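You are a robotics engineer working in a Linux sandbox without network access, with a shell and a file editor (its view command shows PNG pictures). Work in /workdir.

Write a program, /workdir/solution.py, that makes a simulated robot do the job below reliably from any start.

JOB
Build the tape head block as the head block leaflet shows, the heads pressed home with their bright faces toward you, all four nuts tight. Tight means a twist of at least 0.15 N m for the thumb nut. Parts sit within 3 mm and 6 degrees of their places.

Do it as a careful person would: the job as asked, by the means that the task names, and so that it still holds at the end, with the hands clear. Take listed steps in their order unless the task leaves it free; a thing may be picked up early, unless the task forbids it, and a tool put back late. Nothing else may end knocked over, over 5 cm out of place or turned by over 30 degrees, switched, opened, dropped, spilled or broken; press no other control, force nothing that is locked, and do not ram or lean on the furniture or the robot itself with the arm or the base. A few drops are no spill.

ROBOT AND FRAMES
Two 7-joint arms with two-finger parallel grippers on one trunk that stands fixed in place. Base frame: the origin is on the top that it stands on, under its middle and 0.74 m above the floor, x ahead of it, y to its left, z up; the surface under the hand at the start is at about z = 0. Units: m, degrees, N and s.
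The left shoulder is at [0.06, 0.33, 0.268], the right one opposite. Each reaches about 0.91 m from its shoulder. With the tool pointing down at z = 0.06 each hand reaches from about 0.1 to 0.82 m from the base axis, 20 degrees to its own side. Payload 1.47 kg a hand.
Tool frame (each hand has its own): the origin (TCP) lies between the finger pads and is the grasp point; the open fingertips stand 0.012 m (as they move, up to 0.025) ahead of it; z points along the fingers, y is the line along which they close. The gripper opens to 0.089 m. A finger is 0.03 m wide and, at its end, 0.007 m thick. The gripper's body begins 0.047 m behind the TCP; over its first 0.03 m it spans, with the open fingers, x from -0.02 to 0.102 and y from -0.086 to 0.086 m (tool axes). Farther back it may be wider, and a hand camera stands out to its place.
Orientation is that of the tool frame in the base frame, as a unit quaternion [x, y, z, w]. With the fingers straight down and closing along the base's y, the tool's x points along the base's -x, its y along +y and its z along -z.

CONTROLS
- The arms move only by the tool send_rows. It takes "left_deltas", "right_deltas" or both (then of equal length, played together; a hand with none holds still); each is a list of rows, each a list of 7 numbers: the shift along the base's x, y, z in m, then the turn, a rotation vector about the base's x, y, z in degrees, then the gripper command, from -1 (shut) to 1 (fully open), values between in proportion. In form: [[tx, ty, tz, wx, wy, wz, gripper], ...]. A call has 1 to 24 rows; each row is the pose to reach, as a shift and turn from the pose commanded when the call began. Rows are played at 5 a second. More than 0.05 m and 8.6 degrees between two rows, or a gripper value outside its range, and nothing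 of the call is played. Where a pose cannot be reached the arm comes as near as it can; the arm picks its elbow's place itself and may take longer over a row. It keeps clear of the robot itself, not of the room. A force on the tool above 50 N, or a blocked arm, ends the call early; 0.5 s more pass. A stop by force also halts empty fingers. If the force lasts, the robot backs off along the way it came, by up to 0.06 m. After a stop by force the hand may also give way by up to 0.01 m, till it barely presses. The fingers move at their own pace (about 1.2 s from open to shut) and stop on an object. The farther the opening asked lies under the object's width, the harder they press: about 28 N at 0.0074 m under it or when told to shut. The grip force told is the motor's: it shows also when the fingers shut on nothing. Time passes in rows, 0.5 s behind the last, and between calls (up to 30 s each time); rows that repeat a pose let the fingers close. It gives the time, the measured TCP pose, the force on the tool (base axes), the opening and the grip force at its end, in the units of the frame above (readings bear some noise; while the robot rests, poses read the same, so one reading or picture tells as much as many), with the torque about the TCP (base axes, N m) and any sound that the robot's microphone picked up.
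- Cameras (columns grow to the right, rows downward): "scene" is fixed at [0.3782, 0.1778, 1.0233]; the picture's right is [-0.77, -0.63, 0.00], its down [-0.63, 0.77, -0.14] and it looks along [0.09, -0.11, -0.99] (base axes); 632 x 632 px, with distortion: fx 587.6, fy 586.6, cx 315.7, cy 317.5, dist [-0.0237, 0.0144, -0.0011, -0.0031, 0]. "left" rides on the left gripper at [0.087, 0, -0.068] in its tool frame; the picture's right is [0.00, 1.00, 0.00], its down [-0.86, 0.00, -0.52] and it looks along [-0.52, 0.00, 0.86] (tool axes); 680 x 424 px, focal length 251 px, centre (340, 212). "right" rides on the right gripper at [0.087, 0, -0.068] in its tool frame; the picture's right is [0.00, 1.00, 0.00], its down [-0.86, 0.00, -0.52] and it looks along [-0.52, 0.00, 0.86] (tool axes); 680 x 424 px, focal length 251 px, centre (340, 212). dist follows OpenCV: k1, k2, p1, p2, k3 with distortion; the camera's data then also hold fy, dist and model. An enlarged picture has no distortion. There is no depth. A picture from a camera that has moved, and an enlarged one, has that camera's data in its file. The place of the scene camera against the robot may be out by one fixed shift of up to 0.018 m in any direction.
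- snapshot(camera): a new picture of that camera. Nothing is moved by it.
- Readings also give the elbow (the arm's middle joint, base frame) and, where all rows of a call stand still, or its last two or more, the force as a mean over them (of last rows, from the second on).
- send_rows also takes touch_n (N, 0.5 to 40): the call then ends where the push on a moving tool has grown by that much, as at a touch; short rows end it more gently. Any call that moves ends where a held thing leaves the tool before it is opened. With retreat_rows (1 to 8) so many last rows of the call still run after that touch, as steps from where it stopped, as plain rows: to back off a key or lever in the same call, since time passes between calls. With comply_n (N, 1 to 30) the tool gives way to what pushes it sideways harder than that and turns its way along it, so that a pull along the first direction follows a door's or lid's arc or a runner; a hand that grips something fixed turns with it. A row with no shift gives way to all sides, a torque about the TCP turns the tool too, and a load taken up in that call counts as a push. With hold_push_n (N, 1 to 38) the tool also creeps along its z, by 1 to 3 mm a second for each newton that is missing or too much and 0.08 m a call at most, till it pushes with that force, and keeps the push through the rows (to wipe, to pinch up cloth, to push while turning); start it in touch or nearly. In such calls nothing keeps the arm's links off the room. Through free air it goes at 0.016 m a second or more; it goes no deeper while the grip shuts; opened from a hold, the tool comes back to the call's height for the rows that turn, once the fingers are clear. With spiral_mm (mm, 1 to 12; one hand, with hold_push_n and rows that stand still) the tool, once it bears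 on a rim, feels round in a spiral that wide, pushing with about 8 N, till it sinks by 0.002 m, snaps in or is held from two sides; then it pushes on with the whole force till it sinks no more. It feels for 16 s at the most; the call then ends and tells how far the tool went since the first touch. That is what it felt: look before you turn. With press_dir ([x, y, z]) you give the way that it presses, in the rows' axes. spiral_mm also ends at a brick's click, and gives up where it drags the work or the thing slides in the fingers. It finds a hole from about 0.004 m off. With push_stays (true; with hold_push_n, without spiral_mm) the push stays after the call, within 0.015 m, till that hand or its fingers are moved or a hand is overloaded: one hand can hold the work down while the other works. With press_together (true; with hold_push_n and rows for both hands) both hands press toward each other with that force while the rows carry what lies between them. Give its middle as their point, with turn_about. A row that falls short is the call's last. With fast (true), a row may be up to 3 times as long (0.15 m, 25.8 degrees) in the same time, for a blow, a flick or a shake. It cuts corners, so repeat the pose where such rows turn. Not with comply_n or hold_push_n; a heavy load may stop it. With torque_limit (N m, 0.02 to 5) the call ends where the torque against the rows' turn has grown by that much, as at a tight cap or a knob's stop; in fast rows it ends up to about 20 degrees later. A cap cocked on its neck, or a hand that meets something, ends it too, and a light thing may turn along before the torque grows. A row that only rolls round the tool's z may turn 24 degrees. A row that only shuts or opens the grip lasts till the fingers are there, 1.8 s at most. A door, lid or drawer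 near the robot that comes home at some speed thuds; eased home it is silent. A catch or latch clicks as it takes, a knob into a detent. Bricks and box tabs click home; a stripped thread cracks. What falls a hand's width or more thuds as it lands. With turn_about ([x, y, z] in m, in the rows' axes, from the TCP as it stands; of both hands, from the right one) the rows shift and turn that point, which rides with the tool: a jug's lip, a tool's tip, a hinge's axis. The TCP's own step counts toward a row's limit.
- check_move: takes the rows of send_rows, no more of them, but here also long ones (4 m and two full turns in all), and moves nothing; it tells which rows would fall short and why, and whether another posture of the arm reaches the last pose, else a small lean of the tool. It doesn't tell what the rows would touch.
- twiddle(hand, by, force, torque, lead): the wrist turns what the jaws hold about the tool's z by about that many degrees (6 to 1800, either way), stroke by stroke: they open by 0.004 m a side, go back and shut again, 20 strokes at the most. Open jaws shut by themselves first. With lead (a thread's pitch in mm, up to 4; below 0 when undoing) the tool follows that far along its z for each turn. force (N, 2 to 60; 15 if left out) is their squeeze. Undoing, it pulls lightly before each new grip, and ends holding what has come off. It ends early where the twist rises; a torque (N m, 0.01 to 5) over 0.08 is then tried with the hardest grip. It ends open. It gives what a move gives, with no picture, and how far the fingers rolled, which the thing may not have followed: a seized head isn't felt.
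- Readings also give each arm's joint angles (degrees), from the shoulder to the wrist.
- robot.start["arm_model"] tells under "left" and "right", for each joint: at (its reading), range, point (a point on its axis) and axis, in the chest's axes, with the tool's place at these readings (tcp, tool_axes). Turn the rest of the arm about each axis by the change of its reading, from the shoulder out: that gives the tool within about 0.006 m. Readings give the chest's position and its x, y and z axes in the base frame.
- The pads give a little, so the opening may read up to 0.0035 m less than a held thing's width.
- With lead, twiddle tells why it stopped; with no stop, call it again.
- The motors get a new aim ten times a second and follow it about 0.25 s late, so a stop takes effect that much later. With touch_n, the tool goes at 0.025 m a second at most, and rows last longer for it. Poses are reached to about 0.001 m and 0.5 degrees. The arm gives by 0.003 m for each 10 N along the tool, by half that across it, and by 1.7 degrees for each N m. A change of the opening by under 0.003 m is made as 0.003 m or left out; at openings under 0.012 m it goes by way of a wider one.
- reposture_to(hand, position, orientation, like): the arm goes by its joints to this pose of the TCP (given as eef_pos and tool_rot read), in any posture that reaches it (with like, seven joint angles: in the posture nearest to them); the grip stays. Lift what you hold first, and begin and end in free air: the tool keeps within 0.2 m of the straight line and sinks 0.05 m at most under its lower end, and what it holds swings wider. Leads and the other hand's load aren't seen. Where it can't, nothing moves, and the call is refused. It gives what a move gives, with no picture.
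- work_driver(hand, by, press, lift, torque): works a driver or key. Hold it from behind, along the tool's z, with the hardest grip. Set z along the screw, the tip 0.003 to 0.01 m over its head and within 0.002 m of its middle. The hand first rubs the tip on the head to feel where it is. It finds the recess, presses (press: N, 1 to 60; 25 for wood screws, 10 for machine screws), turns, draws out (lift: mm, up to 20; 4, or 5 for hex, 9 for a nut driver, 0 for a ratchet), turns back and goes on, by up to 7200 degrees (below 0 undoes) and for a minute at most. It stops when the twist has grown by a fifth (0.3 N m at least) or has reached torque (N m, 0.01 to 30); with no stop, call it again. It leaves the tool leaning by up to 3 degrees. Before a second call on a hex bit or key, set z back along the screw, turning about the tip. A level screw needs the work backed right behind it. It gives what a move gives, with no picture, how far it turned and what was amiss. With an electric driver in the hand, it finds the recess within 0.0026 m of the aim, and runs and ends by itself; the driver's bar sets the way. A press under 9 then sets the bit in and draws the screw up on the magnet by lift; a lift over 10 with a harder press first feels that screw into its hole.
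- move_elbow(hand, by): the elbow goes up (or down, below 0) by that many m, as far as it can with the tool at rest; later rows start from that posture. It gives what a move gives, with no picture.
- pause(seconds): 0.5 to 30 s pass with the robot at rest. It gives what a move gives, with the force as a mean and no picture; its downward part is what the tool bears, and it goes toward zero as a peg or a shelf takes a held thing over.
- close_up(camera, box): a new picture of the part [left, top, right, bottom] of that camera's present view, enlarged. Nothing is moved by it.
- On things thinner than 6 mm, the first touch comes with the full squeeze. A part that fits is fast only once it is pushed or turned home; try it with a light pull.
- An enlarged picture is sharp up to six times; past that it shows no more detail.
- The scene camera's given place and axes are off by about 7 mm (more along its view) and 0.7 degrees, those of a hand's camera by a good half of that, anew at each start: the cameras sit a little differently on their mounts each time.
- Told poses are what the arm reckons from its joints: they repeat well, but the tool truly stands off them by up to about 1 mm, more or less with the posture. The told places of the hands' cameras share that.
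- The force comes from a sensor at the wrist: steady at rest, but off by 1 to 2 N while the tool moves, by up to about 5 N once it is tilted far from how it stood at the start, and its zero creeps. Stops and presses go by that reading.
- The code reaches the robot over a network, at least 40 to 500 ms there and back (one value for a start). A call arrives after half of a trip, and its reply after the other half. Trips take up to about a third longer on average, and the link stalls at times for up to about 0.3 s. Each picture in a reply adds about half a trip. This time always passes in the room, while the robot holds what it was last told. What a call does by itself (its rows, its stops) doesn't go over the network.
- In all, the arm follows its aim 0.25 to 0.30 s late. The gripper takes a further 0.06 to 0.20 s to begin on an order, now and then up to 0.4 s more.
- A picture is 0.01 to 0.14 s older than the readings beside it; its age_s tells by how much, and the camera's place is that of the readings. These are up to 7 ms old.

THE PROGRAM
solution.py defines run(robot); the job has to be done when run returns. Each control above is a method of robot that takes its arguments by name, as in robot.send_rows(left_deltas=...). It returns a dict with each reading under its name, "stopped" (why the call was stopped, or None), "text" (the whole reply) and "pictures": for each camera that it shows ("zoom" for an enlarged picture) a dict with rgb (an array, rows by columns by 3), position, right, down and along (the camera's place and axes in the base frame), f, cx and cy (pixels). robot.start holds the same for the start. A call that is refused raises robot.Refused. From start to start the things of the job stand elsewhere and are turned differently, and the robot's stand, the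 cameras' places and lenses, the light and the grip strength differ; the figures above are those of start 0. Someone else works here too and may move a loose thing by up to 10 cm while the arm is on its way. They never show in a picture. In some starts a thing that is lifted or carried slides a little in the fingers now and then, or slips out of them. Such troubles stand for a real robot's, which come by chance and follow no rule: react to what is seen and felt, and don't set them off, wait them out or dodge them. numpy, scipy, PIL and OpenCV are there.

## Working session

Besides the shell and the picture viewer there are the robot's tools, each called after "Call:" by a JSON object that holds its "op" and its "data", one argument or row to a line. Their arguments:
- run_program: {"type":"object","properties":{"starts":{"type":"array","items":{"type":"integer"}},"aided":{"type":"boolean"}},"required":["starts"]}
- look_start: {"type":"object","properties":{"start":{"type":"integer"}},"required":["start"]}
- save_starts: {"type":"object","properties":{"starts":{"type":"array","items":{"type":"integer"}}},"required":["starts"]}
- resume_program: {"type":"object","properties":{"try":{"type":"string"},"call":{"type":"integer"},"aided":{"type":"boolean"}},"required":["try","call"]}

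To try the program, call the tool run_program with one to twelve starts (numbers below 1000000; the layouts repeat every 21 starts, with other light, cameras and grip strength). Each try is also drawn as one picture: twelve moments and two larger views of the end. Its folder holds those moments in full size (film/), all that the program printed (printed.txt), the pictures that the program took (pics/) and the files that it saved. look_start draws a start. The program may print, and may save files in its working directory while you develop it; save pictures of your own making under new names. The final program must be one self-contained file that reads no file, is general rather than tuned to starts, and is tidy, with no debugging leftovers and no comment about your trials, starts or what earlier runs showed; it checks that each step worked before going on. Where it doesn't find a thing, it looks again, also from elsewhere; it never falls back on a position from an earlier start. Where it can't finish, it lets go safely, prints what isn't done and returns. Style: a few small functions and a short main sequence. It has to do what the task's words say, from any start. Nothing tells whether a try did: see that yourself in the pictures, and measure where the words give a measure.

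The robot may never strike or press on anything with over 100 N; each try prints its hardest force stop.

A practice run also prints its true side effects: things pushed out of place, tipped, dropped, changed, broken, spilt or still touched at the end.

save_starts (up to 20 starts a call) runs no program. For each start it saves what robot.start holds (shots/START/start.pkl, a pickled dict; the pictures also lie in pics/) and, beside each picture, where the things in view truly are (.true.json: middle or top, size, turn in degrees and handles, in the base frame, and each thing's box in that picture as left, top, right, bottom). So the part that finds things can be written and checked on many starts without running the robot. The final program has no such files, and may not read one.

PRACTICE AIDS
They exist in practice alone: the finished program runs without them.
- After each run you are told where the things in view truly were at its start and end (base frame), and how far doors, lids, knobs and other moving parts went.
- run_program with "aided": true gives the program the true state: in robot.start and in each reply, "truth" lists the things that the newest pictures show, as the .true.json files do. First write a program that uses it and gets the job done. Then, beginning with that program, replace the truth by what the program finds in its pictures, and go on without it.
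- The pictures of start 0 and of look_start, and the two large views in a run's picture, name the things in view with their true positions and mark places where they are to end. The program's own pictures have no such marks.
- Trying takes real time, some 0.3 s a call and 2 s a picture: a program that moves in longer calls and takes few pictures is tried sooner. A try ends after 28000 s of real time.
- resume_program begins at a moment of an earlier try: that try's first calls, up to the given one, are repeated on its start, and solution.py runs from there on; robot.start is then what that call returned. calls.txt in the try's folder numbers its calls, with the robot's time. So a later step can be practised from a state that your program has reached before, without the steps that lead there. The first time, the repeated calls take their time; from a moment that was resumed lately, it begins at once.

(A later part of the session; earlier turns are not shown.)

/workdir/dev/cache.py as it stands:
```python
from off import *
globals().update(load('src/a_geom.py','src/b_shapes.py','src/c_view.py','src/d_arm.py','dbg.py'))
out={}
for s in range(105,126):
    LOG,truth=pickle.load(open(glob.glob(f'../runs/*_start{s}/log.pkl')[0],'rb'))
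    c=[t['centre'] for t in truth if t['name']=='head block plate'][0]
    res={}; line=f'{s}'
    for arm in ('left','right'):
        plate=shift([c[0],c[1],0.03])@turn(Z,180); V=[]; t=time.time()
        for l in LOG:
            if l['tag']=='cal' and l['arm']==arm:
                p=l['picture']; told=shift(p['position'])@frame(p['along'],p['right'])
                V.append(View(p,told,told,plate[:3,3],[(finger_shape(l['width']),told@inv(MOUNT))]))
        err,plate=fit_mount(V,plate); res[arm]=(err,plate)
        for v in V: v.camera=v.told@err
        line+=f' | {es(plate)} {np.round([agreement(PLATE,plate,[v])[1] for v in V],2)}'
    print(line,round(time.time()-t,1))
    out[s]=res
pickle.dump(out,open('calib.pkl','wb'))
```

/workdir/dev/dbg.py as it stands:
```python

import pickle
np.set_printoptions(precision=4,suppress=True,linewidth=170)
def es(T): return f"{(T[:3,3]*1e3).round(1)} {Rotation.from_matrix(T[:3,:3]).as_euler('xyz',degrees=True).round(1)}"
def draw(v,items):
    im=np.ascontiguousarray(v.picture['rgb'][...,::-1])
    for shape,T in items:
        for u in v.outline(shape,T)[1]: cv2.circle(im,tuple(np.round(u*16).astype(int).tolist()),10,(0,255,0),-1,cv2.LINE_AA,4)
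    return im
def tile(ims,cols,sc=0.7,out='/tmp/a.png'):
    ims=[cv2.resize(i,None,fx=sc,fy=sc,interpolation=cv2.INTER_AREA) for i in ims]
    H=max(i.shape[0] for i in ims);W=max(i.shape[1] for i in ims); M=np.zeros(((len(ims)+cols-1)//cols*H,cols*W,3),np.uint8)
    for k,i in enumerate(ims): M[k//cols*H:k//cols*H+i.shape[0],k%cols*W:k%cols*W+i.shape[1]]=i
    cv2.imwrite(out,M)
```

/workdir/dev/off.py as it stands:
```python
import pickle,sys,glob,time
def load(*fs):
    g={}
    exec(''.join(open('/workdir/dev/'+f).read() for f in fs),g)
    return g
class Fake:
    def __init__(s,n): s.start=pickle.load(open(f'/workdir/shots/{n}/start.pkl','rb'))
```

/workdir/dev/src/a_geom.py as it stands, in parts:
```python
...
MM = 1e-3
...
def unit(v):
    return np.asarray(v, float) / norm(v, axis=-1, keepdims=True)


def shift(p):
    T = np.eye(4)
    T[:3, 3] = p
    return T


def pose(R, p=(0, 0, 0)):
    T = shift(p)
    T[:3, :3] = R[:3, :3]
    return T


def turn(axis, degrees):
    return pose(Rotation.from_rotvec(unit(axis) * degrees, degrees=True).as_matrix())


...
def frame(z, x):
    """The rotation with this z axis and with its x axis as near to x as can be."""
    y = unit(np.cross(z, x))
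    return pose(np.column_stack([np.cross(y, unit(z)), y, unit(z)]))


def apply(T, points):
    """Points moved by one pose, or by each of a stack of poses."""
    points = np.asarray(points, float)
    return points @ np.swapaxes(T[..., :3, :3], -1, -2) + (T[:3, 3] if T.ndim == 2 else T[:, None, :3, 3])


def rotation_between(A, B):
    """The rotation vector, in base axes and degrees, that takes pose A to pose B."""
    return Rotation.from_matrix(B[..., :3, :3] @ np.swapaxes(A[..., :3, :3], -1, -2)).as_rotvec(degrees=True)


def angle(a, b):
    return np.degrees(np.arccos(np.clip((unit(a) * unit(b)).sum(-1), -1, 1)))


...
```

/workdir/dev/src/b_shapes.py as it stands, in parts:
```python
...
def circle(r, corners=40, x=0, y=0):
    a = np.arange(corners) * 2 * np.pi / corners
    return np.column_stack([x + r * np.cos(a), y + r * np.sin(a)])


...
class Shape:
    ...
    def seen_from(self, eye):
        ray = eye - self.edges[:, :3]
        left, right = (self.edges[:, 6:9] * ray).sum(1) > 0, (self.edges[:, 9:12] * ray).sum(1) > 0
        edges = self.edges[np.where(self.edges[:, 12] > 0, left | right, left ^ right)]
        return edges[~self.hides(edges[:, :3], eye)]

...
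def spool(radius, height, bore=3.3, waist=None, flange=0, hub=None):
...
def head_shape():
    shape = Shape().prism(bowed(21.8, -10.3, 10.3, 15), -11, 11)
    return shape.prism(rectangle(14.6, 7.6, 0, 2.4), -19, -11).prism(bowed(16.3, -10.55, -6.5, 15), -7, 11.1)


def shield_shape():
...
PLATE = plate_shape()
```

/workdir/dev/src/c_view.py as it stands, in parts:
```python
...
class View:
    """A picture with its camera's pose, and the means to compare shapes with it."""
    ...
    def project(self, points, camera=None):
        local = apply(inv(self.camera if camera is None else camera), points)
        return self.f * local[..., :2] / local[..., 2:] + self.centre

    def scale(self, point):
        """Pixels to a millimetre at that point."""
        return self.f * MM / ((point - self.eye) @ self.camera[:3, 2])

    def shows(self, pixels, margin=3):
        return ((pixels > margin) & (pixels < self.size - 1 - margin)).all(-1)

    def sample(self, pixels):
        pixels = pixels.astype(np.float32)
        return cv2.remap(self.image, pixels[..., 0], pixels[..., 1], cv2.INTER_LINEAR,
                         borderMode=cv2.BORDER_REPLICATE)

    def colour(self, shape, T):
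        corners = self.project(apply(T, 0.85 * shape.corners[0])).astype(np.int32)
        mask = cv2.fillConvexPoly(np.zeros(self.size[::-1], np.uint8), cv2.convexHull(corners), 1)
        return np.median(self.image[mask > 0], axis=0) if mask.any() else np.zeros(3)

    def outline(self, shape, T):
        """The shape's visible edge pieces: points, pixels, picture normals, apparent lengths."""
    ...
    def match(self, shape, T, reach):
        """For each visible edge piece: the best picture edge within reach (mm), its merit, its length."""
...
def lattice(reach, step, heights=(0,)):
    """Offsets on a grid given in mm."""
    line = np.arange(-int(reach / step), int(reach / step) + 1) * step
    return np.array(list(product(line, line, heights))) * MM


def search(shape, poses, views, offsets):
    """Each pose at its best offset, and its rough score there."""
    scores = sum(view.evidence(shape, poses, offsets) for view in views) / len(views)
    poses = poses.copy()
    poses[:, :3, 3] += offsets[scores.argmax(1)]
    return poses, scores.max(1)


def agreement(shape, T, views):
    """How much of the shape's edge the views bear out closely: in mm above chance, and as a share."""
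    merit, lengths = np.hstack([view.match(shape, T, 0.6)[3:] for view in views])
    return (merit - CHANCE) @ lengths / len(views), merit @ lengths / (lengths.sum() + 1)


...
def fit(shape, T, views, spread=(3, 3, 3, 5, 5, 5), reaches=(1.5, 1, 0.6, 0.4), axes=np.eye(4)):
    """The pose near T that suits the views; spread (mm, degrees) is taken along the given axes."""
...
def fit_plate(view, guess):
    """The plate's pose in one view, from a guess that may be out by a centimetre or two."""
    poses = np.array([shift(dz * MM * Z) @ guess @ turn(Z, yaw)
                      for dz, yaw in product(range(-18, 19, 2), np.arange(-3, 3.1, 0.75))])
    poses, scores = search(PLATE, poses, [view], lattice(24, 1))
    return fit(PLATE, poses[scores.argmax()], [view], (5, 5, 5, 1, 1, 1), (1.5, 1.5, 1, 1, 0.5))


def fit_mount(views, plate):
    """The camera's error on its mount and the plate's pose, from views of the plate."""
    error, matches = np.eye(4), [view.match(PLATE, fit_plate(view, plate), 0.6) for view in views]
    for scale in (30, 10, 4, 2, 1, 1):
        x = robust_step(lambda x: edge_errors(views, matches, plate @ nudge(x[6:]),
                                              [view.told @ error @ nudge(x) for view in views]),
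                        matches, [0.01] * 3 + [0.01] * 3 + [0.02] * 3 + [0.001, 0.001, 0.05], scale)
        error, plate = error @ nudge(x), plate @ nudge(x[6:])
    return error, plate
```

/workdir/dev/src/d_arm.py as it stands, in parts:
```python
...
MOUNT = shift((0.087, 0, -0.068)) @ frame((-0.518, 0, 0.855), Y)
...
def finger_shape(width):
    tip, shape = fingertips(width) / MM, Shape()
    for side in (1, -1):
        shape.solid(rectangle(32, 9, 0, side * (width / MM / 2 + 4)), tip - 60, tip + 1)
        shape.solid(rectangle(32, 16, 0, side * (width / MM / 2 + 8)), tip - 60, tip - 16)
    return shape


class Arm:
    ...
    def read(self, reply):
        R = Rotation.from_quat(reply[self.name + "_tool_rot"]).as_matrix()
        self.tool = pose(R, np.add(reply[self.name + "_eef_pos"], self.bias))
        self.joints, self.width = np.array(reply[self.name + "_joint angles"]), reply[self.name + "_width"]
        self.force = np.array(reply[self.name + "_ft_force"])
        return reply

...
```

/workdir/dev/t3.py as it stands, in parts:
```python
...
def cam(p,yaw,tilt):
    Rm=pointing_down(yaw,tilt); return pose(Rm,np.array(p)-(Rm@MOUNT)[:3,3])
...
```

View /tmp/a.png

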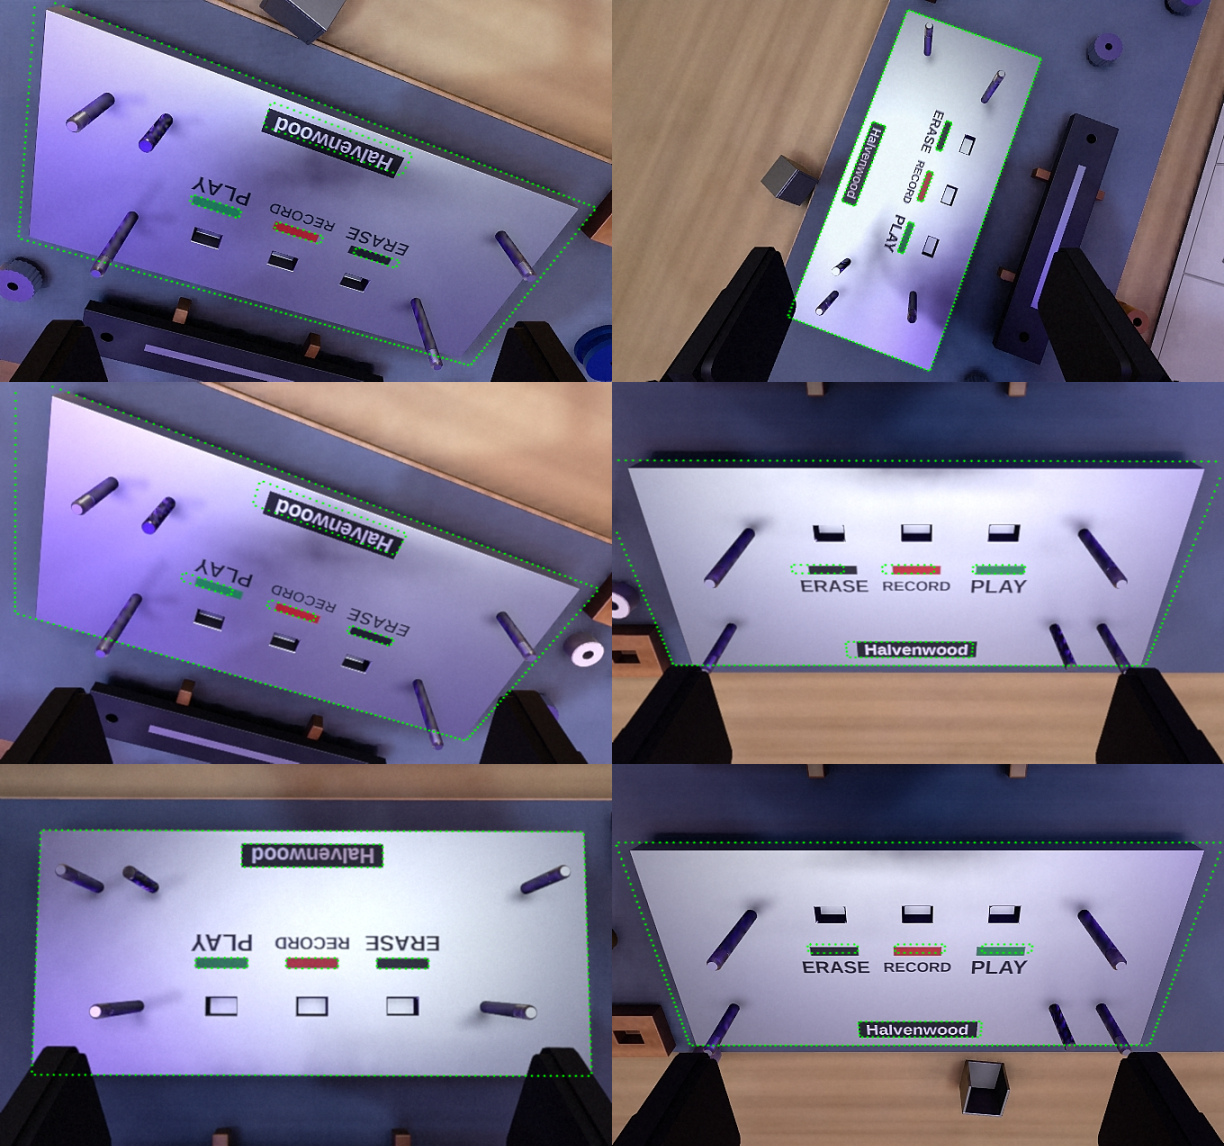

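```bash
cd /workdir/dev; python3 - <<'E'
s=open('src/c_view.py').read()
a=s.index('    poses = np.array([shift(dz'); b=s.index('def fit_mount')
s=s[:a]+'''    for reach in (24, 8, 3):
        ray = unit(guess[:3, 3] - view.eye) * MM
        poses = np.array([shift(depth * ray) @ guess @ turn(Z, yaw)
                          for depth, yaw in product(range(-16, 17, 2), np.arange(-3, 3.1, 0.6))])
        poses, scores = search(PLATE, poses, [view], lattice(reach, 1))
        guess = poses[scores.argmax()]
    return fit(PLATE, guess, [view], (5, 5, 5, 1, 1, 1), (1.5, 1.5, 1, 1, 0.5))


'''+s[b:]
open('src/c_view.py','w').write(s)
E
python3 cache.py
```

```text
105 | [464.9  -6.6  29.1] [  0.1  -0.  179.6] [0.99 1.   0.96 0.99] | [464.5  -5.1  30.3] [   0.1    0.1 -180. ] [0.98 1.   0.99 0.98] 2.0
106 | [466.1  -4.9  29. ] [ -0.1   0.1 179.8] [0.97 0.99 0.95 0.98] | [465.4  -5.   29.5] [ -0.2   0.  179.3] [0.97 0.99 0.95 0.93] 2.2
107 | [466.8  -4.6  29.1] [   0.    -0.  -179.8] [0.98 0.98 0.93 1.  ] | [466.6  -5.9  30.2] [  -0.1    0.2 -179.8] [0.94 0.99 0.99 0.99] 2.0
108 | [464.5  -4.5  28.3] [   0.1   -0.  -179.4] [0.99 0.96 0.97 0.95] | [465.7  -5.   29.9] [   0.1    0.1 -179.7] [0.97 1.   0.95 0.97] 2.0
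109 | [465.1  -3.1  28.2] [   0.1    0.  -179.8] [0.99 0.97 0.94 0.99] | [465.5  -4.9  29.9] [  0.1   0.1 179.8] [0.96 0.99 0.97 0.95] 2.0
110 | [464.8  -4.8  28.4] [  0.    0.1 179.9] [0.98 1.   0.93 1.  ] | [465.1  -4.5  30.1] [   0.     0.  -179.7] [0.97 1.   0.98 0.98] 2.0
111 | [466.4  -5.7  29.6] [  0.1   0.  179.9] [0.98 0.98 0.96 0.99] | [464.6  -5.7  29.7] [   0.1   -0.  -179.9] [0.97 1.   0.99 0.97] 2.2
112 | [464.3  -5.3  29.2] [ -0.2   0.1 179. ] [0.92 0.98 0.96 0.99] | [464.9  -5.9  29. ] [   0.3    0.1 -179.1] [0.92 0.95 0.98 0.95] 2.1
113 | [466.1  -5.   29.1] [  0.1   0.  179.7] [0.98 1.   0.92 0.99] | [465.5  -6.1  30. ] [  0.    0.  179.9] [0.97 1.   1.   0.98] 2.1
114 | [467.   -5.8  28.6] [  0.1   0.1 179.8] [0.98 0.98 0.97 1.  ] | [465.   -6.2  29.7] [   0.1    0.  -179.8] [0.97 1.   0.99 0.98] 2.5
115 | [467.2  -6.6  27.6] [   0.2   -0.  -179.3] [0.98 0.9  0.95 0.65] | [464.8  -6.3  29.3] [   0.1   -0.  -179.7] [0.93 1.   0.98 0.97] 2.1
116 | [464.5  -5.4  29. ] [   0.1   -0.  -179.8] [0.97 1.   0.96 1.  ] | [464.8  -4.3  29.6] [ -0.    0.1 179.5] [0.95 1.   0.95 0.89] 2.4
117 | [513.1  -6.7  28.7] [   0.1   -0.  -180. ] [0.97 1.   0.95 0.96] | [515.4  -6.5  29. ] [   0.3   -0.1 -179.5] [0.94 1.   0.94 0.98] 2.1
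118 | [464.3  -6.   28.9] [  0.1  -0.  179.9] [0.99 1.   0.98 0.99] | [463.5  -4.6  30.4] [  0.1  -0.  179.8] [0.95 0.95 0.99 0.98] 2.2
119 | [466.   -4.1  29. ] [   0.     0.1 -179.7] [0.98 1.   0.93 1.  ] | [466.   -5.3  30.2] [  -0.     0.1 -179.7] [0.97 1.   0.99 0.96] 2.3
120 | [463.7  -5.2  28.6] [  -0.1    0.1 -179.9] [0.97 0.99 0.96 1.  ] | [465.   -4.3  29.9] [  -0.1    0.  -180. ] [0.95 0.97 0.94 0.97] 2.7
121 | [463.6  -6.3  29. ] [   0.1   -0.  -179.9] [0.99 1.   0.96 0.99] | [464.6  -4.2  29.4] [  0.    0.  179.6] [0.97 1.   0.98 0.97] 2.8
122 | [466.6  -5.2  29.5] [   0.     0.1 -179.6] [0.96 1.   0.91 1.  ] | [465.4  -5.4  30.6] [  -0.1    0.1 -179.9] [0.94 0.96 0.97 0.83] 2.2
123 | [466.   -6.6  29. ] [   0.2    0.  -179.8] [0.98 0.99 0.97 0.98] | [464.3  -5.2  30.1] [ -0.1  -0.  179.4] [0.98 1.   0.98 0.96] 2.2
124 | [465.5  -6.1  28.4] [  0.   -0.1 179.7] [0.98 0.99 0.94 0.98] | [464.4  -5.6  29.9] [ -0.   -0.1 179.3] [0.96 1.   0.98 0.97] 2.0
125 | [464.3  -6.6  29.1] [  0.1   0.  179.8] [0.98 1.   0.95 1.  ] | [464.8  -5.6  29.4] [  0.2   0.  180. ] [0.97 0.99 0.99 0.98] 2.9
```

```bash
cd /workdir/dev; cat > lab.py <<'E'
from off import *
import os
FILES=[f for f in ('src/a_geom.py','src/b_shapes.py','src/c_view.py','src/d_arm.py','src/e_scene.py','src/f_plan.py','dbg.py') if os.path.exists('/workdir/dev/'+f)]
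G=load(*FILES); globals().update({k:v for k,v in G.items() if not k.startswith('__')})
CAL=pickle.load(open('/workdir/dev/calib.pkl','rb'))
def data(s,tags=('survey',)):
    LOG,truth=pickle.load(open(glob.glob(f'/workdir/runs/*_start{s}/log.pkl')[0],'rb')); V=[]
    for l in LOG:
        if l['tag'] in tags:
            err,pl=CAL[s][l['arm']]
            p=l['picture']; told=shift(p['position']+(CAL[s]['left'][1]-pl)[:3,3])@frame(p['along'],p['right']); cam=told@err
            ray=cam[:3,:3]@np.r_[(np.array([340,212])-(p['cx'],p['cy']))/p['f'],1]
            v=View(p,told,cam,cam[:3,3]+ray*(0.01-cam[2,3])/ray[2],[(finger_shape(l['width']),told@inv(MOUNT))]); v.picture=p; V.append(v)
    return V,CAL[s]['left'][1],truth
E
cat > k3.py <<'E'
from lab import *
V,plate,truth=data(105,('survey','cal'))
# edge scans: position of an edge against assumed height, for several views
def scan(tag,a,b,zs):
    out=[]
    for z in zs:
        t=np.linspace(0,1,200)[:,None]; P=np.array(a)*(1-t)+np.array(b)*t
        P=apply(plate,np.c_[P,np.full(200,z-30)]*MM)
    return out
ims=[]
for z,box,ks in ((10,(-420,-130,-100,230),(3,)),(10,(130,420,-100,230),(0,)),(10,(-300,-10,-100,230),(2,))):
    xs=np.arange(box[0],box[1],0.5); ys=np.arange(box[3],box[2],-0.5)
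    P=np.stack(np.meshgrid(xs,ys),-1); P=np.concatenate([P,np.full(P.shape[:2]+(1,),z-30.)],-1)*MM
    v=V[ks[0]]; im=v.sample(v.project(apply(plate,P.reshape(-1,3))).reshape(len(ys),len(xs),2)).astype(np.uint8)[...,::-1].copy()
    for x in range(-420,421,20):
        if box[0]<=x<box[1]: u=int((x-box[0])*2); cv2.line(im,(u,0),(u,12),(0,255,255)); cv2.putText(im,str(x),(u-12,24),0,0.32,(0,255,255))
    for y in range(-100,231,20):
        u=int((box[3]-y)*2); cv2.line(im,(0,u),(12,u),(0,255,255)); cv2.putText(im,str(y),(14,u+3),0,0.32,(0,255,255))
    ims.append(im); print(apply(inv(plate),v.eye)*1e3)
tile(ims,3,1)
print([t for t in truth if 'tray' in t['name'] or 'leaflet' in t['name'] or 'cover' in t['name']])
E
python3 k3.py
```

```text
[-263.5371   49.5303  367.5791]
[248.2902  53.188  367.3197]
[-121.6682   49.6944  369.0511]
[{'name': 'head cover', 'centre': [0.465, -0.125, 0.027], 'size': [0.2, 0.038, 0.009], 'yaw': 180.0, 'tilt': 0, 'foot_top_z': [0.022, 0.031]}, {'name': 'head block leaflet', 'centre': [0.465, -0.332, 0.133], 'size': [0.42, 0.193, 0.265], 'yaw': 180.0, 'tilt': 0, 'foot_top_z': [0.0, 0.265]}]
```

View /tmp/a.png

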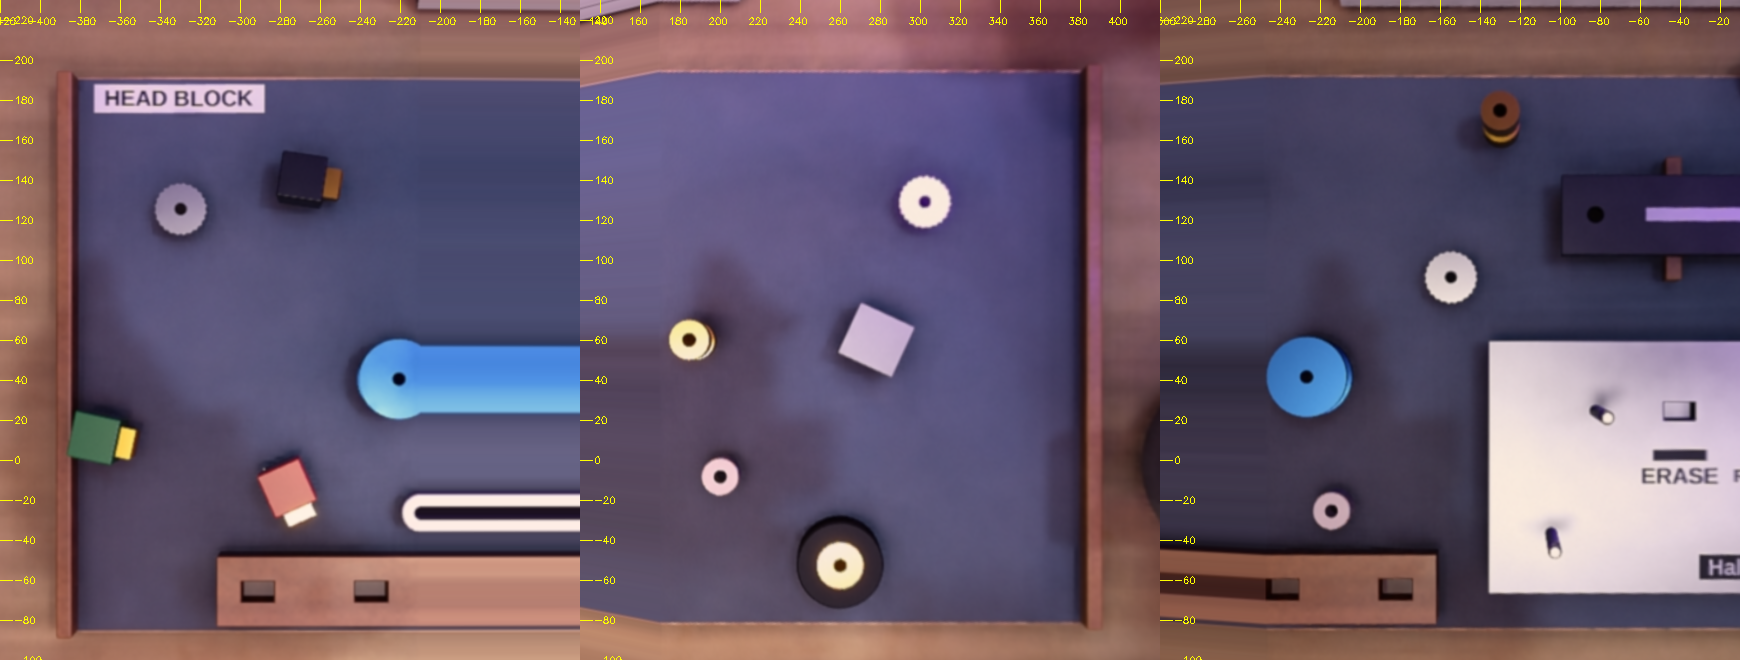

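```bash
cd /workdir/dev; cat > src/e_scene.py <<'E'


# ---------------------------------------------------------------- parts and room

def attitudes(ups, step):
    """Orientations with one of these directions of the part up, at every yaw."""
    return np.array([turn(Z, yaw) @ frame(up, (1, 1e-3, 1e-6)).T for up in ups for yaw in range(0, 360, step)])


def is_flat(T, degrees=3):
    return np.abs(T[..., 2, :3]).max(-1) > np.cos(np.radians(degrees))


ROUND = attitudes([(0, np.sin(a), np.cos(a)) for a in np.radians([0, 20, 35, 50, 70, 90])], 12)
BOXY = attitudes([v for v in product(range(-2, 3), repeat=3) if 0 in v and 2 in np.abs(v)], 12)


@dataclass(eq=False)
class Kind:
    name: str
    shape: Shape
    size: tuple
    attitudes: np.ndarray
    looks_right: callable = lambda r, g, b: True

    @property
    def round(self):
        return self.attitudes is ROUND

    def depth(self, T):
        """How far the part reaches below its origin in these poses."""
        return -(T[..., 2, :3] @ np.vstack(self.shape.corners).T).min(-1)


HEAD = head_shape()
ERASE = Kind("erase head", HEAD, (22, 20.8, 22), BOXY)
SHIELD = Kind("hum shield", shield_shape(), (28, 26, 27), BOXY)
GUIDE = Kind("tape guide", spool(9, 31, waist=6.5, flange=12), (18, 18, 31), ROUND)
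COLLAR = Kind("nylon collar", spool(9, 11.8, 3.4), (18, 18, 12), ROUND)
IDLER = Kind("idler roller", spool(19, 16, waist=15.5, flange=4), (38, 38, 16), ROUND)
PINCH = Kind("pinch roller", spool(21, 15.8, hub=11), (42, 42, 16), ROUND)
NUT = Kind("thumb nut", spool(12.2, 14, 3.1), (24.5, 24.5, 14), ROUND)
SMALL = (ERASE, SHIELD, GUIDE, COLLAR, IDLER, PINCH, NUT)

# Blocks in the plate's frame: x, y, half length, half width, corner radius, top.
GROUND = [(0, 0, 2000, 2000, 0, -30), (0, 55, 388, 139, 0, -20), (0, 0, 135, 60, 0, 0), (-235, -60, 73, 17, 0, -8),
          *[(384 * s, 55, 4, 140, 0, -8) for s in (1, -1)], *[(43 * s, 120, 4, 30, 0, -8) for s in (1, -1)]]


def blocks(T, rows):
    """Upright blocks in the base frame: x, y, half length, half width, corner radius, top, yaw."""
    rows = np.array(rows, float) * MM
    return np.column_stack([apply(T, rows[:, :3] * (1, 1, 0))[:, :2], rows[:, 2:5], rows[:, 5] + T[2, 3],
                            np.full(len(rows), np.arctan2(T[1, 0], T[0, 0]))])


def beside(block, points):
    x, y, length, width, radius, _, yaw = block
    local = (points[..., 0] - x + 1j * (points[..., 1] - y)) * np.exp(-1j * yaw)
    a, b = np.abs(local.real) - length, np.abs(local.imag) - width
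    return np.hypot(np.maximum(a, 0), np.maximum(b, 0)) + np.minimum(np.maximum(a, b), 0) - radius


def ground(plate, point):
    return max(block[5] for block in blocks(plate, GROUND) if beside(block, point) < 0)


@dataclass(eq=False)
class Thing:
    kind: Kind
    pose: np.ndarray
    score: float = 0
    share: float = 0

    @property
    def at(self):
        return self.pose[:3, 3]


def blobs(view, plate, x, y, half):
    """Places in a patch of the bench (plate's frame) that differ from what lies along and across them."""
    steps = [np.arange(-h - 0.03, h + 0.03, 2 * MM) for h in half]
    grid = np.stack(np.meshgrid(x + steps[0], y + steps[1], -0.008), -1)[:, :, 0]
    points = apply(plate, grid.reshape(-1, 3))
    pixels = view.project(points).reshape(*grid.shape[:2], 2)
    image = np.log(view.sample(pixels) + 15)
    odd = np.min([norm(image - ndimage.median_filter(image, size, mode="mirror"), axis=2)
                  for size in ((45, 1, 1), (1, 45, 1))], axis=0)
    odd = ndimage.gaussian_filter(np.tanh(odd / 0.4), 3)
    peaks = (odd == ndimage.maximum_filter(odd, 7)) & (odd > 0.3) & view.shows(pixels, 12)
    peaks &= (np.abs(grid[..., :2] - (x, y)) < np.add(half, 0.004)).all(-1)
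    return points[peaks.ravel()]


def guesses(kinds, plate, spot, views, offsets, count):
    """The likeliest ways, all different, in which parts of these kinds may lie near a spot."""
    found = []
    for kind in kinds:
        poses = kind.attitudes.copy()
        poses[:, :3, 3] = spot * (1, 1, 0) + np.outer(ground(plate, spot) + kind.depth(poses), Z)
        poses, scores = search(kind.shape, poses, views, offsets)
        scores -= 8 * ~is_flat(poses)
        for _ in range(count):
            best = scores.argmax()
            found.append(Thing(kind, poses[best], scores[best]))
            scores[twist(kind, poses, poses[best]) < 25] = -np.inf
    return sorted(found, key=lambda thing: -thing.score)[:count]


def twist(kind, A, B):
    """The angle between two poses of a part, as far as it can be told."""
    if kind.round:
        return np.minimum(angle(A[..., :3, 2], B[..., :3, 2]), angle(A[..., :3, 2], -B[..., :3, 2]))
    return norm(rotation_between(A, B), axis=-1)


def refined(thing, views):
    tilt = 0.05 if is_flat(thing.pose, 0.5) else 8
    T = fit(thing.kind.shape, thing.pose, views, (3, 3, 3, tilt, tilt, 8))
    score, share = agreement(thing.kind.shape, T, views)
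    return Thing(thing.kind, T, score - 8 * ~is_flat(T), share)
E
cat > k4.py <<'E'
from lab import *
out={}
for s in map(int,sys.argv[1:]):
    V,plate,truth=data(s); t0=time.time(); found=[]; n=0
    for v,(x,y) in zip(V,((0.17,-0.055),(0.38,-0.055),(0.59,-0.055),(0.8,-0.055))):
        p=apply(inv(plate),[x,y,0])
        for spot in blobs(v,plate,p[0],p[1],(0.105,0.18)):
            n+=1
            g=[refined(t,[v]) for t in guesses(SMALL,plate,spot,[v],lattice(12,1.2),4)]
            t=max(g,key=lambda t:t.score); t.view=V.index(v); t.col=v.colour(t.kind.shape,t.pose); t.all=[(k.kind.name[:7],round(k.score)) for k in g]; found.append(t)
    keep=[]
    for t in sorted(found,key=lambda t:-t.score):
        if all(norm((t.at-k.at)[:2])>0.017 for k in keep): keep.append(t)
    print('==',s,n,'seeds',round(time.time()-t0,1),'s'); used=set()
    T={(t['name'],round(t['centre'][0],2),round(t['centre'][1],2)):t for t in truth if t['name'][:6] not in('head b','head c')}
    for t in T.values():
        k=min(keep,key=lambda k:norm(k.at[:2]-t['centre'][:2])); d=norm(k.at[:2]-t['centre'][:2])*1e3; used.add(id(k)) if d<12 else 0
        tilt=angle(k.pose[:3,2],Z); tt=t['tilt']
        if k.kind.round: tilt=min(tilt,180-tilt)
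        ok=d<8 and (k.kind.name==t['name'] or 'head' in k.kind.name and 'head' in t['name']) and abs(tilt-tt)<12
        out.setdefault(t['name'],[]).append((*k.col,k.score,k.share))
        if not ok: print('  BAD',t['name'],t['centre'],tt,'->',k.kind.name,round(d),round(tilt),round(k.score),round(k.share,2),k.all)
    print('  false:',[(k.kind.name[:7],(apply(inv(plate),k.at)[:2]*1e3).round().tolist(),round(k.score),round(k.share,2).item()) for k in keep if id(k) not in used][:4])
    if len(sys.argv)==2: tile([draw(v,[(k.kind.shape,k.pose) for k in keep if k.view==i]) for i,v in enumerate(V[:4])],2,0.9)
pickle.dump(out,open(f'col{sys.argv[1]}.pkl','wb'))
E
python3 k4.py 106
```

```text
== 106 42 seeds 21.2 s
  BAD hum shield [0.103, 0.01, 0.024] 0 -> hum shield 2 90 88 0.76 [('hum shi', 86), ('hum shi', 88), ('hum shi', 48), ('hum shi', 45)]
  false: [('idler r', [-337.0, 177.0], 106, 0.74), ('hum shi', [-171.0, -58.0], 92, 0.67), ('hum shi', [-87.0, 112.0], 85, 0.65), ('pinch r', [-113.0, -45.0], 81, 0.75)]
```

View /tmp/a.png

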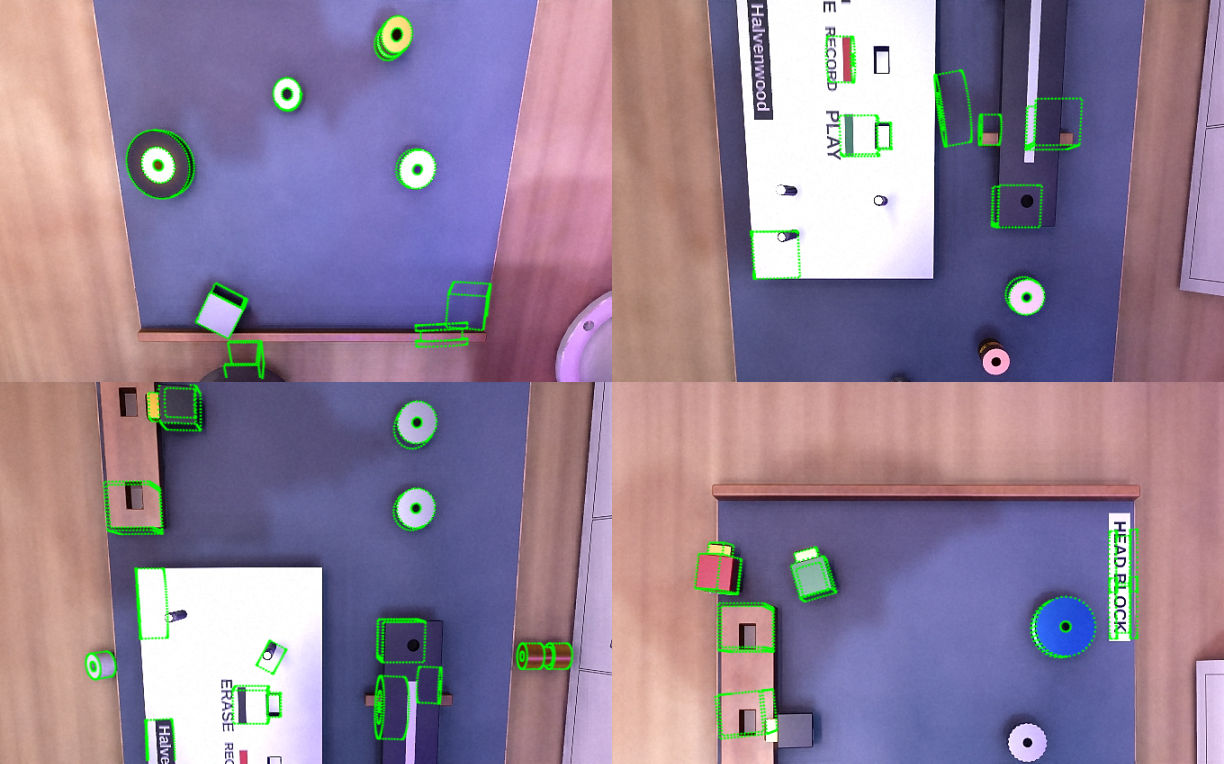

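```bash
cd /workdir/dev; cat > k5.py <<'E'
from lab import *
out={}
for s in map(int,sys.argv[2:]):
    V,plate,truth=data(s); found=[]
    for i,(v,(x,y)) in enumerate(zip(V,((0.17,-0.055),(0.38,-0.055),(0.59,-0.055),(0.8,-0.055)))):
        p=apply(inv(plate),[x,y,0])
        for spot in blobs(v,plate,p[0],p[1],(0.105,0.18)):
            g=[]
            for k in SMALL: g+=guesses([k],plate,spot,[v],lattice(12,1.2),3)
            g=sorted(g,key=lambda t:-t.score)[:10]
            found.append((i,spot,[(SMALL.index(t.kind),t.score,refined(t,[v]).pose) for t in g]))
    out[s]=found
pickle.dump(out,open(f'guess{sys.argv[1]}.pkl','wb'))
E
export OMP_NUM_THREADS=1 OPENBLAS_NUM_THREADS=1; time (python3 k5.py a $(seq 105 115) & python3 k5.py b $(seq 116 125); wait)
```

```text
real	4m55.036s
user	9m2.224s
sys	0m19.189s
```

```bash
cd /workdir/dev; cat > k6.py <<'E'
from lab import *
GU={**pickle.load(open('guessa.pkl','rb')),**pickle.load(open('guessb.pkl','rb'))}
def feats(shape,T,v):
    pts,pix,nor,merit,L=v.match(shape,T,0.6)
    if len(pts)<5: return None
    eye=apply(inv(T),v.eye); e=shape.seen_from(eye); d=norm(pts[:,None]-e[None,:,:3],axis=2).argmin(1); e=e[d]
    ray=eye-e[:,:3]; contour=((e[:,6:9]*ray).sum(1)>0)^((e[:,9:12]*ray).sum(1)>0)
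    q=pix/v.scale(T[:3,3]); D=norm(q[:,None]-q[None],axis=2); sg=1.0
    dens=np.maximum(1,(np.exp(-D**2/(2*sg**2))*np.abs(nor@nor.T))@(L*merit)/(sg*2.507))
    return dict(merit=merit,L=L,contour=contour,dens=dens,col=v.colour(shape,T))
R=[]
for s in GU:
    V,plate,truth=data(s)
    T=list({(t['name'],round(t['centre'][0],2),round(t['centre'][1],2)):t for t in truth if t['name'][:6] not in('head b','head c')}.values())
    for n,(i,spot,gs) in enumerate(GU[s]):
        for k,sc,P in gs:
            f=feats(SMALL[k].shape,P,V[i])
            if f is None: continue
            j=int(np.argmin([norm(P[:2,3]-t['centre'][:2]) for t in T])); t=T[j]; d=norm(P[:2,3]-t['centre'][:2])*1e3
            tilt=angle(P[:3,2],Z)
            if SMALL[k].round: tilt=min(tilt,180-tilt)
            same=(SMALL[k].name==t['name'] or k==0 and 'head' in t['name'])
            R.append(dict(s=s,seed=n,k=k,sc=sc,P=P,near=d<16,j=j,same=same and d<8,good=same and d<8 and abs(tilt-t['tilt'])<14,name=t['name'],tt=t['tilt'],nT=len(T),pp=apply(inv(plate),P[:3,3]),**f))
    R.append(dict(s=s,T=T))
pickle.dump(R,open('feat.pkl','wb'))
E
cat > k7.py <<'E'
from lab import *
R=pickle.load(open('feat.pkl','rb')); TR={r['s']:r['T'] for r in R if 'T' in r}; R=[r for r in R if 'T' not in r]
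def ev(kc,ki,pen,verbose=False):
    for r in R:
        w=r['L']/r['dens']; r['score']=(r['merit']-np.where(r['contour'],kc,ki))@w-pen*(not is_flat(r['P']))
        r['cs']=(r['merit']*w)[r['contour']].sum()/(w[r['contour']].sum()+1)
    bad=0;kb=0;tr=[];fa=[];rank=0
    for s in TR:
        keep=[]
        for r in sorted([r for r in R if r['s']==s],key=lambda r:-r['score']):
            if all(norm(r['P'][:2,3]-k['P'][:2,3])>0.017 for k in keep): keep.append(r)
        for j,t in enumerate(TR[s]):
            k=[r for r in keep if r['j']==j and r['near']]
            if not k or not k[0]['good']:
                bad+=1; kb+=not(k and k[0]['same'])
                if verbose: print(s,t['name'],t['centre'],t['tilt'],'->',[(SMALL[r['k']].name,round(r['score']),round(angle(r['P'][:3,2],Z))) for r in k],[round(r['score']) for r in R if r['s']==s and r['j']==j and r['good']])
            else: tr.append(k[0])
        fa+=[r for r in keep if not r['near']]
    print(kc,ki,pen,'bad',bad,'kindbad',kb,'true',np.percentile([r['score'] for r in tr],[0,2,10,50]).round(),'false',np.percentile([r['score'] for r in fa],[100,98,90,50]).round(),'cs',np.percentile([r['cs'] for r in tr],[0,2,10]).round(2),np.percentile([r['cs'] for r in fa],[100,98,90]).round(2))
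    return tr,fa
for a in ((.35,.35,8),(.6,.3,5),(.7,.3,5),(.7,.5,5),(.75,.2,5),(.6,.5,5)): ev(*a)
tr,fa=ev(.65,.4,5,True)
for r in sorted(fa,key=lambda r:-r['score'])[:15]: print(r['s'],SMALL[r['k']].name,(r['pp']*1e3).round(),round(r['score']),r['cs'].round(2),r['col'].round())
for n in sorted({r['name'] for r in tr}):
    C=np.array([r['col'] for r in tr if r['name']==n]); l=np.log(C+5)
    print(n,len(C),'score',np.percentile([r['score'] for r in tr if r['name']==n],[0,10,50]).round(),'max',np.percentile(C.max(1),[0,50,100]).round(),'r/g',np.percentile(l[:,0]-l[:,1],[0,50,100]).round(2),'b/g',np.percentile(l[:,2]-l[:,1],[0,50,100]).round(2),'r/b',np.percentile(l[:,0]-l[:,2],[0,50,100]).round(2))
E
python3 k6.py; python3 k7.py
```

```text
0.35 0.35 8 bad 38 kindbad 6 true [25. 35. 43. 60.] false [73. 58. 39. 13.] cs [0.4  0.54 0.63] [0.9  0.83 0.62]
0.6 0.3 5 bad 43 kindbad 7 true [ 7. 19. 29. 42.] false [42. 29. 14. -7.] cs [0.4  0.6  0.64] [0.91 0.84 0.64]
0.7 0.3 5 bad 44 kindbad 7 true [-5.  9. 21. 34.] false [ 28.  17.   4. -14.] cs [0.4  0.6  0.64] [0.91 0.83 0.64]
0.7 0.5 5 bad 43 kindbad 8 true [-14.   1.  11.  24.] false [ 21.  11.  -3. -19.] cs [0.53 0.6  0.64] [0.91 0.84 0.64]
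0.75 0.2 5 bad 43 kindbad 7 true [-6.  9. 21. 34.] false [ 31.  14.   5. -15.] cs [0.4  0.59 0.64] [0.91 0.83 0.63]
0.6 0.5 5 bad 42 kindbad 7 true [-6. 11. 19. 32.] false [ 33.  23.   5. -12.] cs [0.4  0.6  0.64] [0.91 0.84 0.64]
105 hum shield [0.188, -0.063, 0.024] 0 -> [('hum shield', 13, 180)] []
105 record head [0.739, 0.007, 0.021] 90 -> [('erase head', -1, 62)] [-6, -12]
105 thumb nut [0.164, -0.13, 0.017] 0 -> [('thumb nut', 31, 17)] [18, 18]
106 hum shield [0.103, 0.01, 0.024] 0 -> [('hum shield', 31, 90)] []
107 hum shield [0.152, -0.01, 0.024] 0 -> [('hum shield', 17, 90)] []
107 erase head [0.807, 0.091, 0.013] 36 -> [('erase head', 11, 68)] []
107 thumb nut [0.522, -0.185, 0.017] 0 -> [('thumb nut', 18, 21)] [16]
108 hum shield [0.115, -0.066, 0.024] 0 -> [('hum shield', 53, 90)] []
108 record head [0.817, -0.036, 0.021] 90 -> [('nylon collar', 8, 73)] []
109 thumb nut [0.51, -0.177, 0.017] 0 -> [('thumb nut', 25, 45)] [18]
112 hum shield [0.138, 0.058, 0.024] 0 -> [('hum shield', 48, 90)] []
113 hum shield [0.179, -0.115, 0.024] 0 -> [('hum shield', 25, 90)] []
113 nylon collar [0.73, -0.057, 0.016] 0 -> [('nylon collar', 14, 17)] []
113 erase head [0.812, -0.027, 0.021] 90 -> [('hum shield', -4, 180)] [-28, -38]
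113 thumb nut [0.521, -0.182, 0.017] 0 -> [('thumb nut', 17, 21)] [13]
114 play head [0.82, 0.053, 0.021] 90 -> [('thumb nut', -3, 70)] [-32]
114 thumb nut [0.11, -0.057, 0.017] 0 -> [('thumb nut', 28, 17)] [14]
115 nylon collar [0.217, -0.045, 0.016] 0 -> [('nylon collar', 25, 16)] []
115 erase head [0.741, -0.139, 0.021] 90 -> [('erase head', 44, 90)] []
115 thumb nut [0.319, -0.142, 0.017] 0 -> [('thumb nut', 30, 17)] [25, 14]
116 hum shield [0.43, 0.097, 0.018] 27 -> [('hum shield', 52, 92)] []
116 record head [0.773, -0.049, 0.02] 90 -> [('nylon collar', -5, 90)] [-20, -10, -15]
117 hum shield [0.189, 0.043, 0.024] 0 -> [('hum shield', 38, 90)] []
118 hum shield [0.156, 0.044, 0.024] 0 -> [('hum shield', 39, 90)] []
118 nylon collar [0.218, -0.056, 0.016] 0 -> [('nylon collar', 25, 15)] [17]
119 hum shield [0.11, 0.029, 0.024] 0 -> [('hum shield', 27, 90)] []
120 hum shield [0.118, 0.06, 0.024] 0 -> [('hum shield', 44, 90)] []
121 nylon collar [0.68, 0.008, 0.016] 0 -> [('nylon collar', 17, 16)] []
121 nylon collar [0.24, -0.053, 0.016] 0 -> [('nylon collar', 19, 15)] []
121 thumb nut [0.773, 0.024, 0.017] 0 -> [('thumb nut', 21, 24)] [18]
121 thumb nut [0.299, -0.089, 0.017] 0 -> [('thumb nut', 29, 15)] [15]
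122 hum shield [0.134, -0.098, 0.024] 0 -> [('hum shield', 43, 90)] []
122 thumb nut [0.683, 0.015, 0.017] 0 -> [('thumb nut', 26, 17)] [14, 5, 11]
123 thumb nut [0.256, 0.061, 0.017] 0 -> [('thumb nut', 24, 18)] [5]
123 thumb nut [0.582, -0.181, 0.017] 0 -> [('thumb nut', 18, 20)] [13]
123 thumb nut [0.532, -0.208, 0.012] 54 -> [('nylon collar', 0, 90)] []
124 hum shield [0.135, -0.075, 0.024] 0 -> [('hum shield', 38, 90)] []
124 record head [0.45, 0.091, 0.01] 90 -> [('nylon collar', -7, 90)] [-21, -35, -19]
124 thumb nut [0.801, 0.031, 0.017] 0 -> [('thumb nut', 24, 18)] [17]
124 nylon collar [0.216, -0.049, 0.016] 0 -> [('nylon collar', 26, 15)] [21]
125 hum shield [0.187, -0.01, 0.024] 0 -> [('hum shield', 26, 90)] []
0.65 0.4 5 bad 41 kindbad 7 true [-6.  8. 20. 33.] false [ 27.  20.   4. -13.] cs [0.4  0.6  0.64] [0.91 0.84 0.64]
120 pinch roller [-309.  178.    1.] 27 0.91 [213. 208. 235.]
107 pinch roller [ 16. -45.  21.] 26 0.89 [127. 111. 133.]
105 pinch roller [ 16. -44.  22.] 26 0.89 [127. 108. 121.]
114 pinch roller [ 16. -44.  21.] 25 0.88 [134. 119. 140.]
122 pinch roller [-307.  179.    0.] 25 0.9 [196. 189. 223.]
117 pinch roller [-305.  179.   -1.] 25 0.89 [225. 208. 229.]
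115 hum shield [-169.  -55.    3.] 25 0.68 [155. 116. 111.]
124 pinch roller [ 16. -44.  22.] 24 0.87 [141. 126. 153.]
109 pinch roller [ -7. -44.  22.] 24 0.9 [114. 111. 138.]
108 pinch roller [ 16. -46.  22.] 24 0.87 [136. 120. 144.]
111 pinch roller [ 16. -44.  22.] 23 0.87 [136. 123. 145.]
115 pinch roller [-307.  182.    1.] 23 0.88 [211. 204. 234.]
117 pinch roller [-16. -45.  21.] 23 0.88 [165. 155. 179.]
111 pinch roller [ -7. -44.  22.] 23 0.9 [137. 124. 148.]
106 hum shield [-171.  -58.    2.] 22 0.64 [195. 141. 141.]
erase head 18 score [ 1. 13. 27.] max [ 49.  76. 157.] r/g [-0.03  0.06  0.19] b/g [-0.01  0.13  0.88] r/b [-0.71 -0.11  0.04]
hum shield 7 score [26. 32. 50.] max [ 20. 245. 252.] r/g [-0.01  0.06  0.21] b/g [0.03 0.22 0.84] r/b [-0.63 -0.15 -0.04]
idler roller 21 score [37. 43. 46.] max [176. 237. 255.] r/g [-0.83 -0.67 -0.33] b/g [0.02 0.53 1.03] r/b [-1.78 -1.17 -0.35]
nylon collar 36 score [13. 17. 26.] max [145. 235. 255.] r/g [0.   0.08 0.24] b/g [0.   0.11 0.28] r/b [-0.19 -0.02  0.14]
pinch roller 21 score [77. 85. 90.] max [38. 66. 91.] r/g [0.13 0.24 0.32] b/g [0.08 0.15 0.29] r/b [-0.16  0.08  0.22]
play head 20 score [-2.  8. 27.] max [ 71. 124. 192.] r/g [-1.02 -0.42 -0.18] b/g [-0.3  -0.17 -0.07] r/b [-0.81 -0.25 -0.03]
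record head 17 score [-6. 13. 30.] max [127. 175. 255.] r/g [0.45 0.83 1.63] b/g [-0.03  0.13  0.54] r/b [0.48 0.66 1.34]
tape guide 42 score [21. 30. 49.] max [ 75. 173. 254.] r/g [-0.06  0.51  0.73] b/g [-0.97 -0.3   0.33] r/b [-0.08  0.73  1.48]
thumb nut 71 score [11. 22. 30.] max [ 66. 234. 255.] r/g [-0.08  0.04  0.36] b/g [-0.01  0.18  0.85] r/b [-0.58 -0.12  0.07]
```

```bash
cd /workdir/dev; cat > k8.py <<'E'
from lab import *
R=pickle.load(open('feat.pkl','rb')); R=[r for r in R if 'T' not in r]
GU={**pickle.load(open('guessa.pkl','rb')),**pickle.load(open('guessb.pkl','rb'))}
def crop(v,shape,T,k=3,h=42):
    c=np.round(v.project(T[:3,3])).astype(int); im=cv2.copyMakeBorder(v.picture['rgb'][...,::-1],h,h,h,h,0)[c[1]:c[1]+2*h,c[0]:c[0]+2*h]
    im=cv2.resize(im,None,fx=k,fy=k,interpolation=cv2.INTER_CUBIC); raw=im.copy()
    pix=v.outline(shape,T)[1]; m=v.match(shape,T,0.6)[3]
    for u,w in zip(pix,m): cv2.circle(im,tuple(np.round(((u-c+h+0.5)*k-0.5)*16).astype(int).tolist()),18,(0,int(255*w),int(255*(1-w))),-1,cv2.LINE_AA,4)
    return np.hstack([raw,im])
ims=[]
for s,name in ((105,'record head'),(113,'erase head'),(114,'play head'),(116,'record head'),(124,'record head'),(108,'record head'),(107,'erase head'),(109,'thumb nut'),(121,'nylon collar'),(105,'hum shield'),(123,'thumb nut'),(115,'erase head')):
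    rs=[r for r in R if r['s']==s and r['name']==name and r['near']]
    js={109:[.51,-.177],123:[.532,-.208]}
    if s in js: rs=[r for r in rs if norm(r['P'][:2,3]-js[s])<0.02]
    r=max(rs,key=lambda r:(r['good'],r['same'],(r['merit']-.5)@r['L'])); V=data(s)[0]; i=GU[s][r['seed']][0]
    ims.append(crop(V[i],SMALL[r['k']].shape,r['P']))
tile(ims,3,1)
E
python3 k8.py
```

```text
(no output)
```

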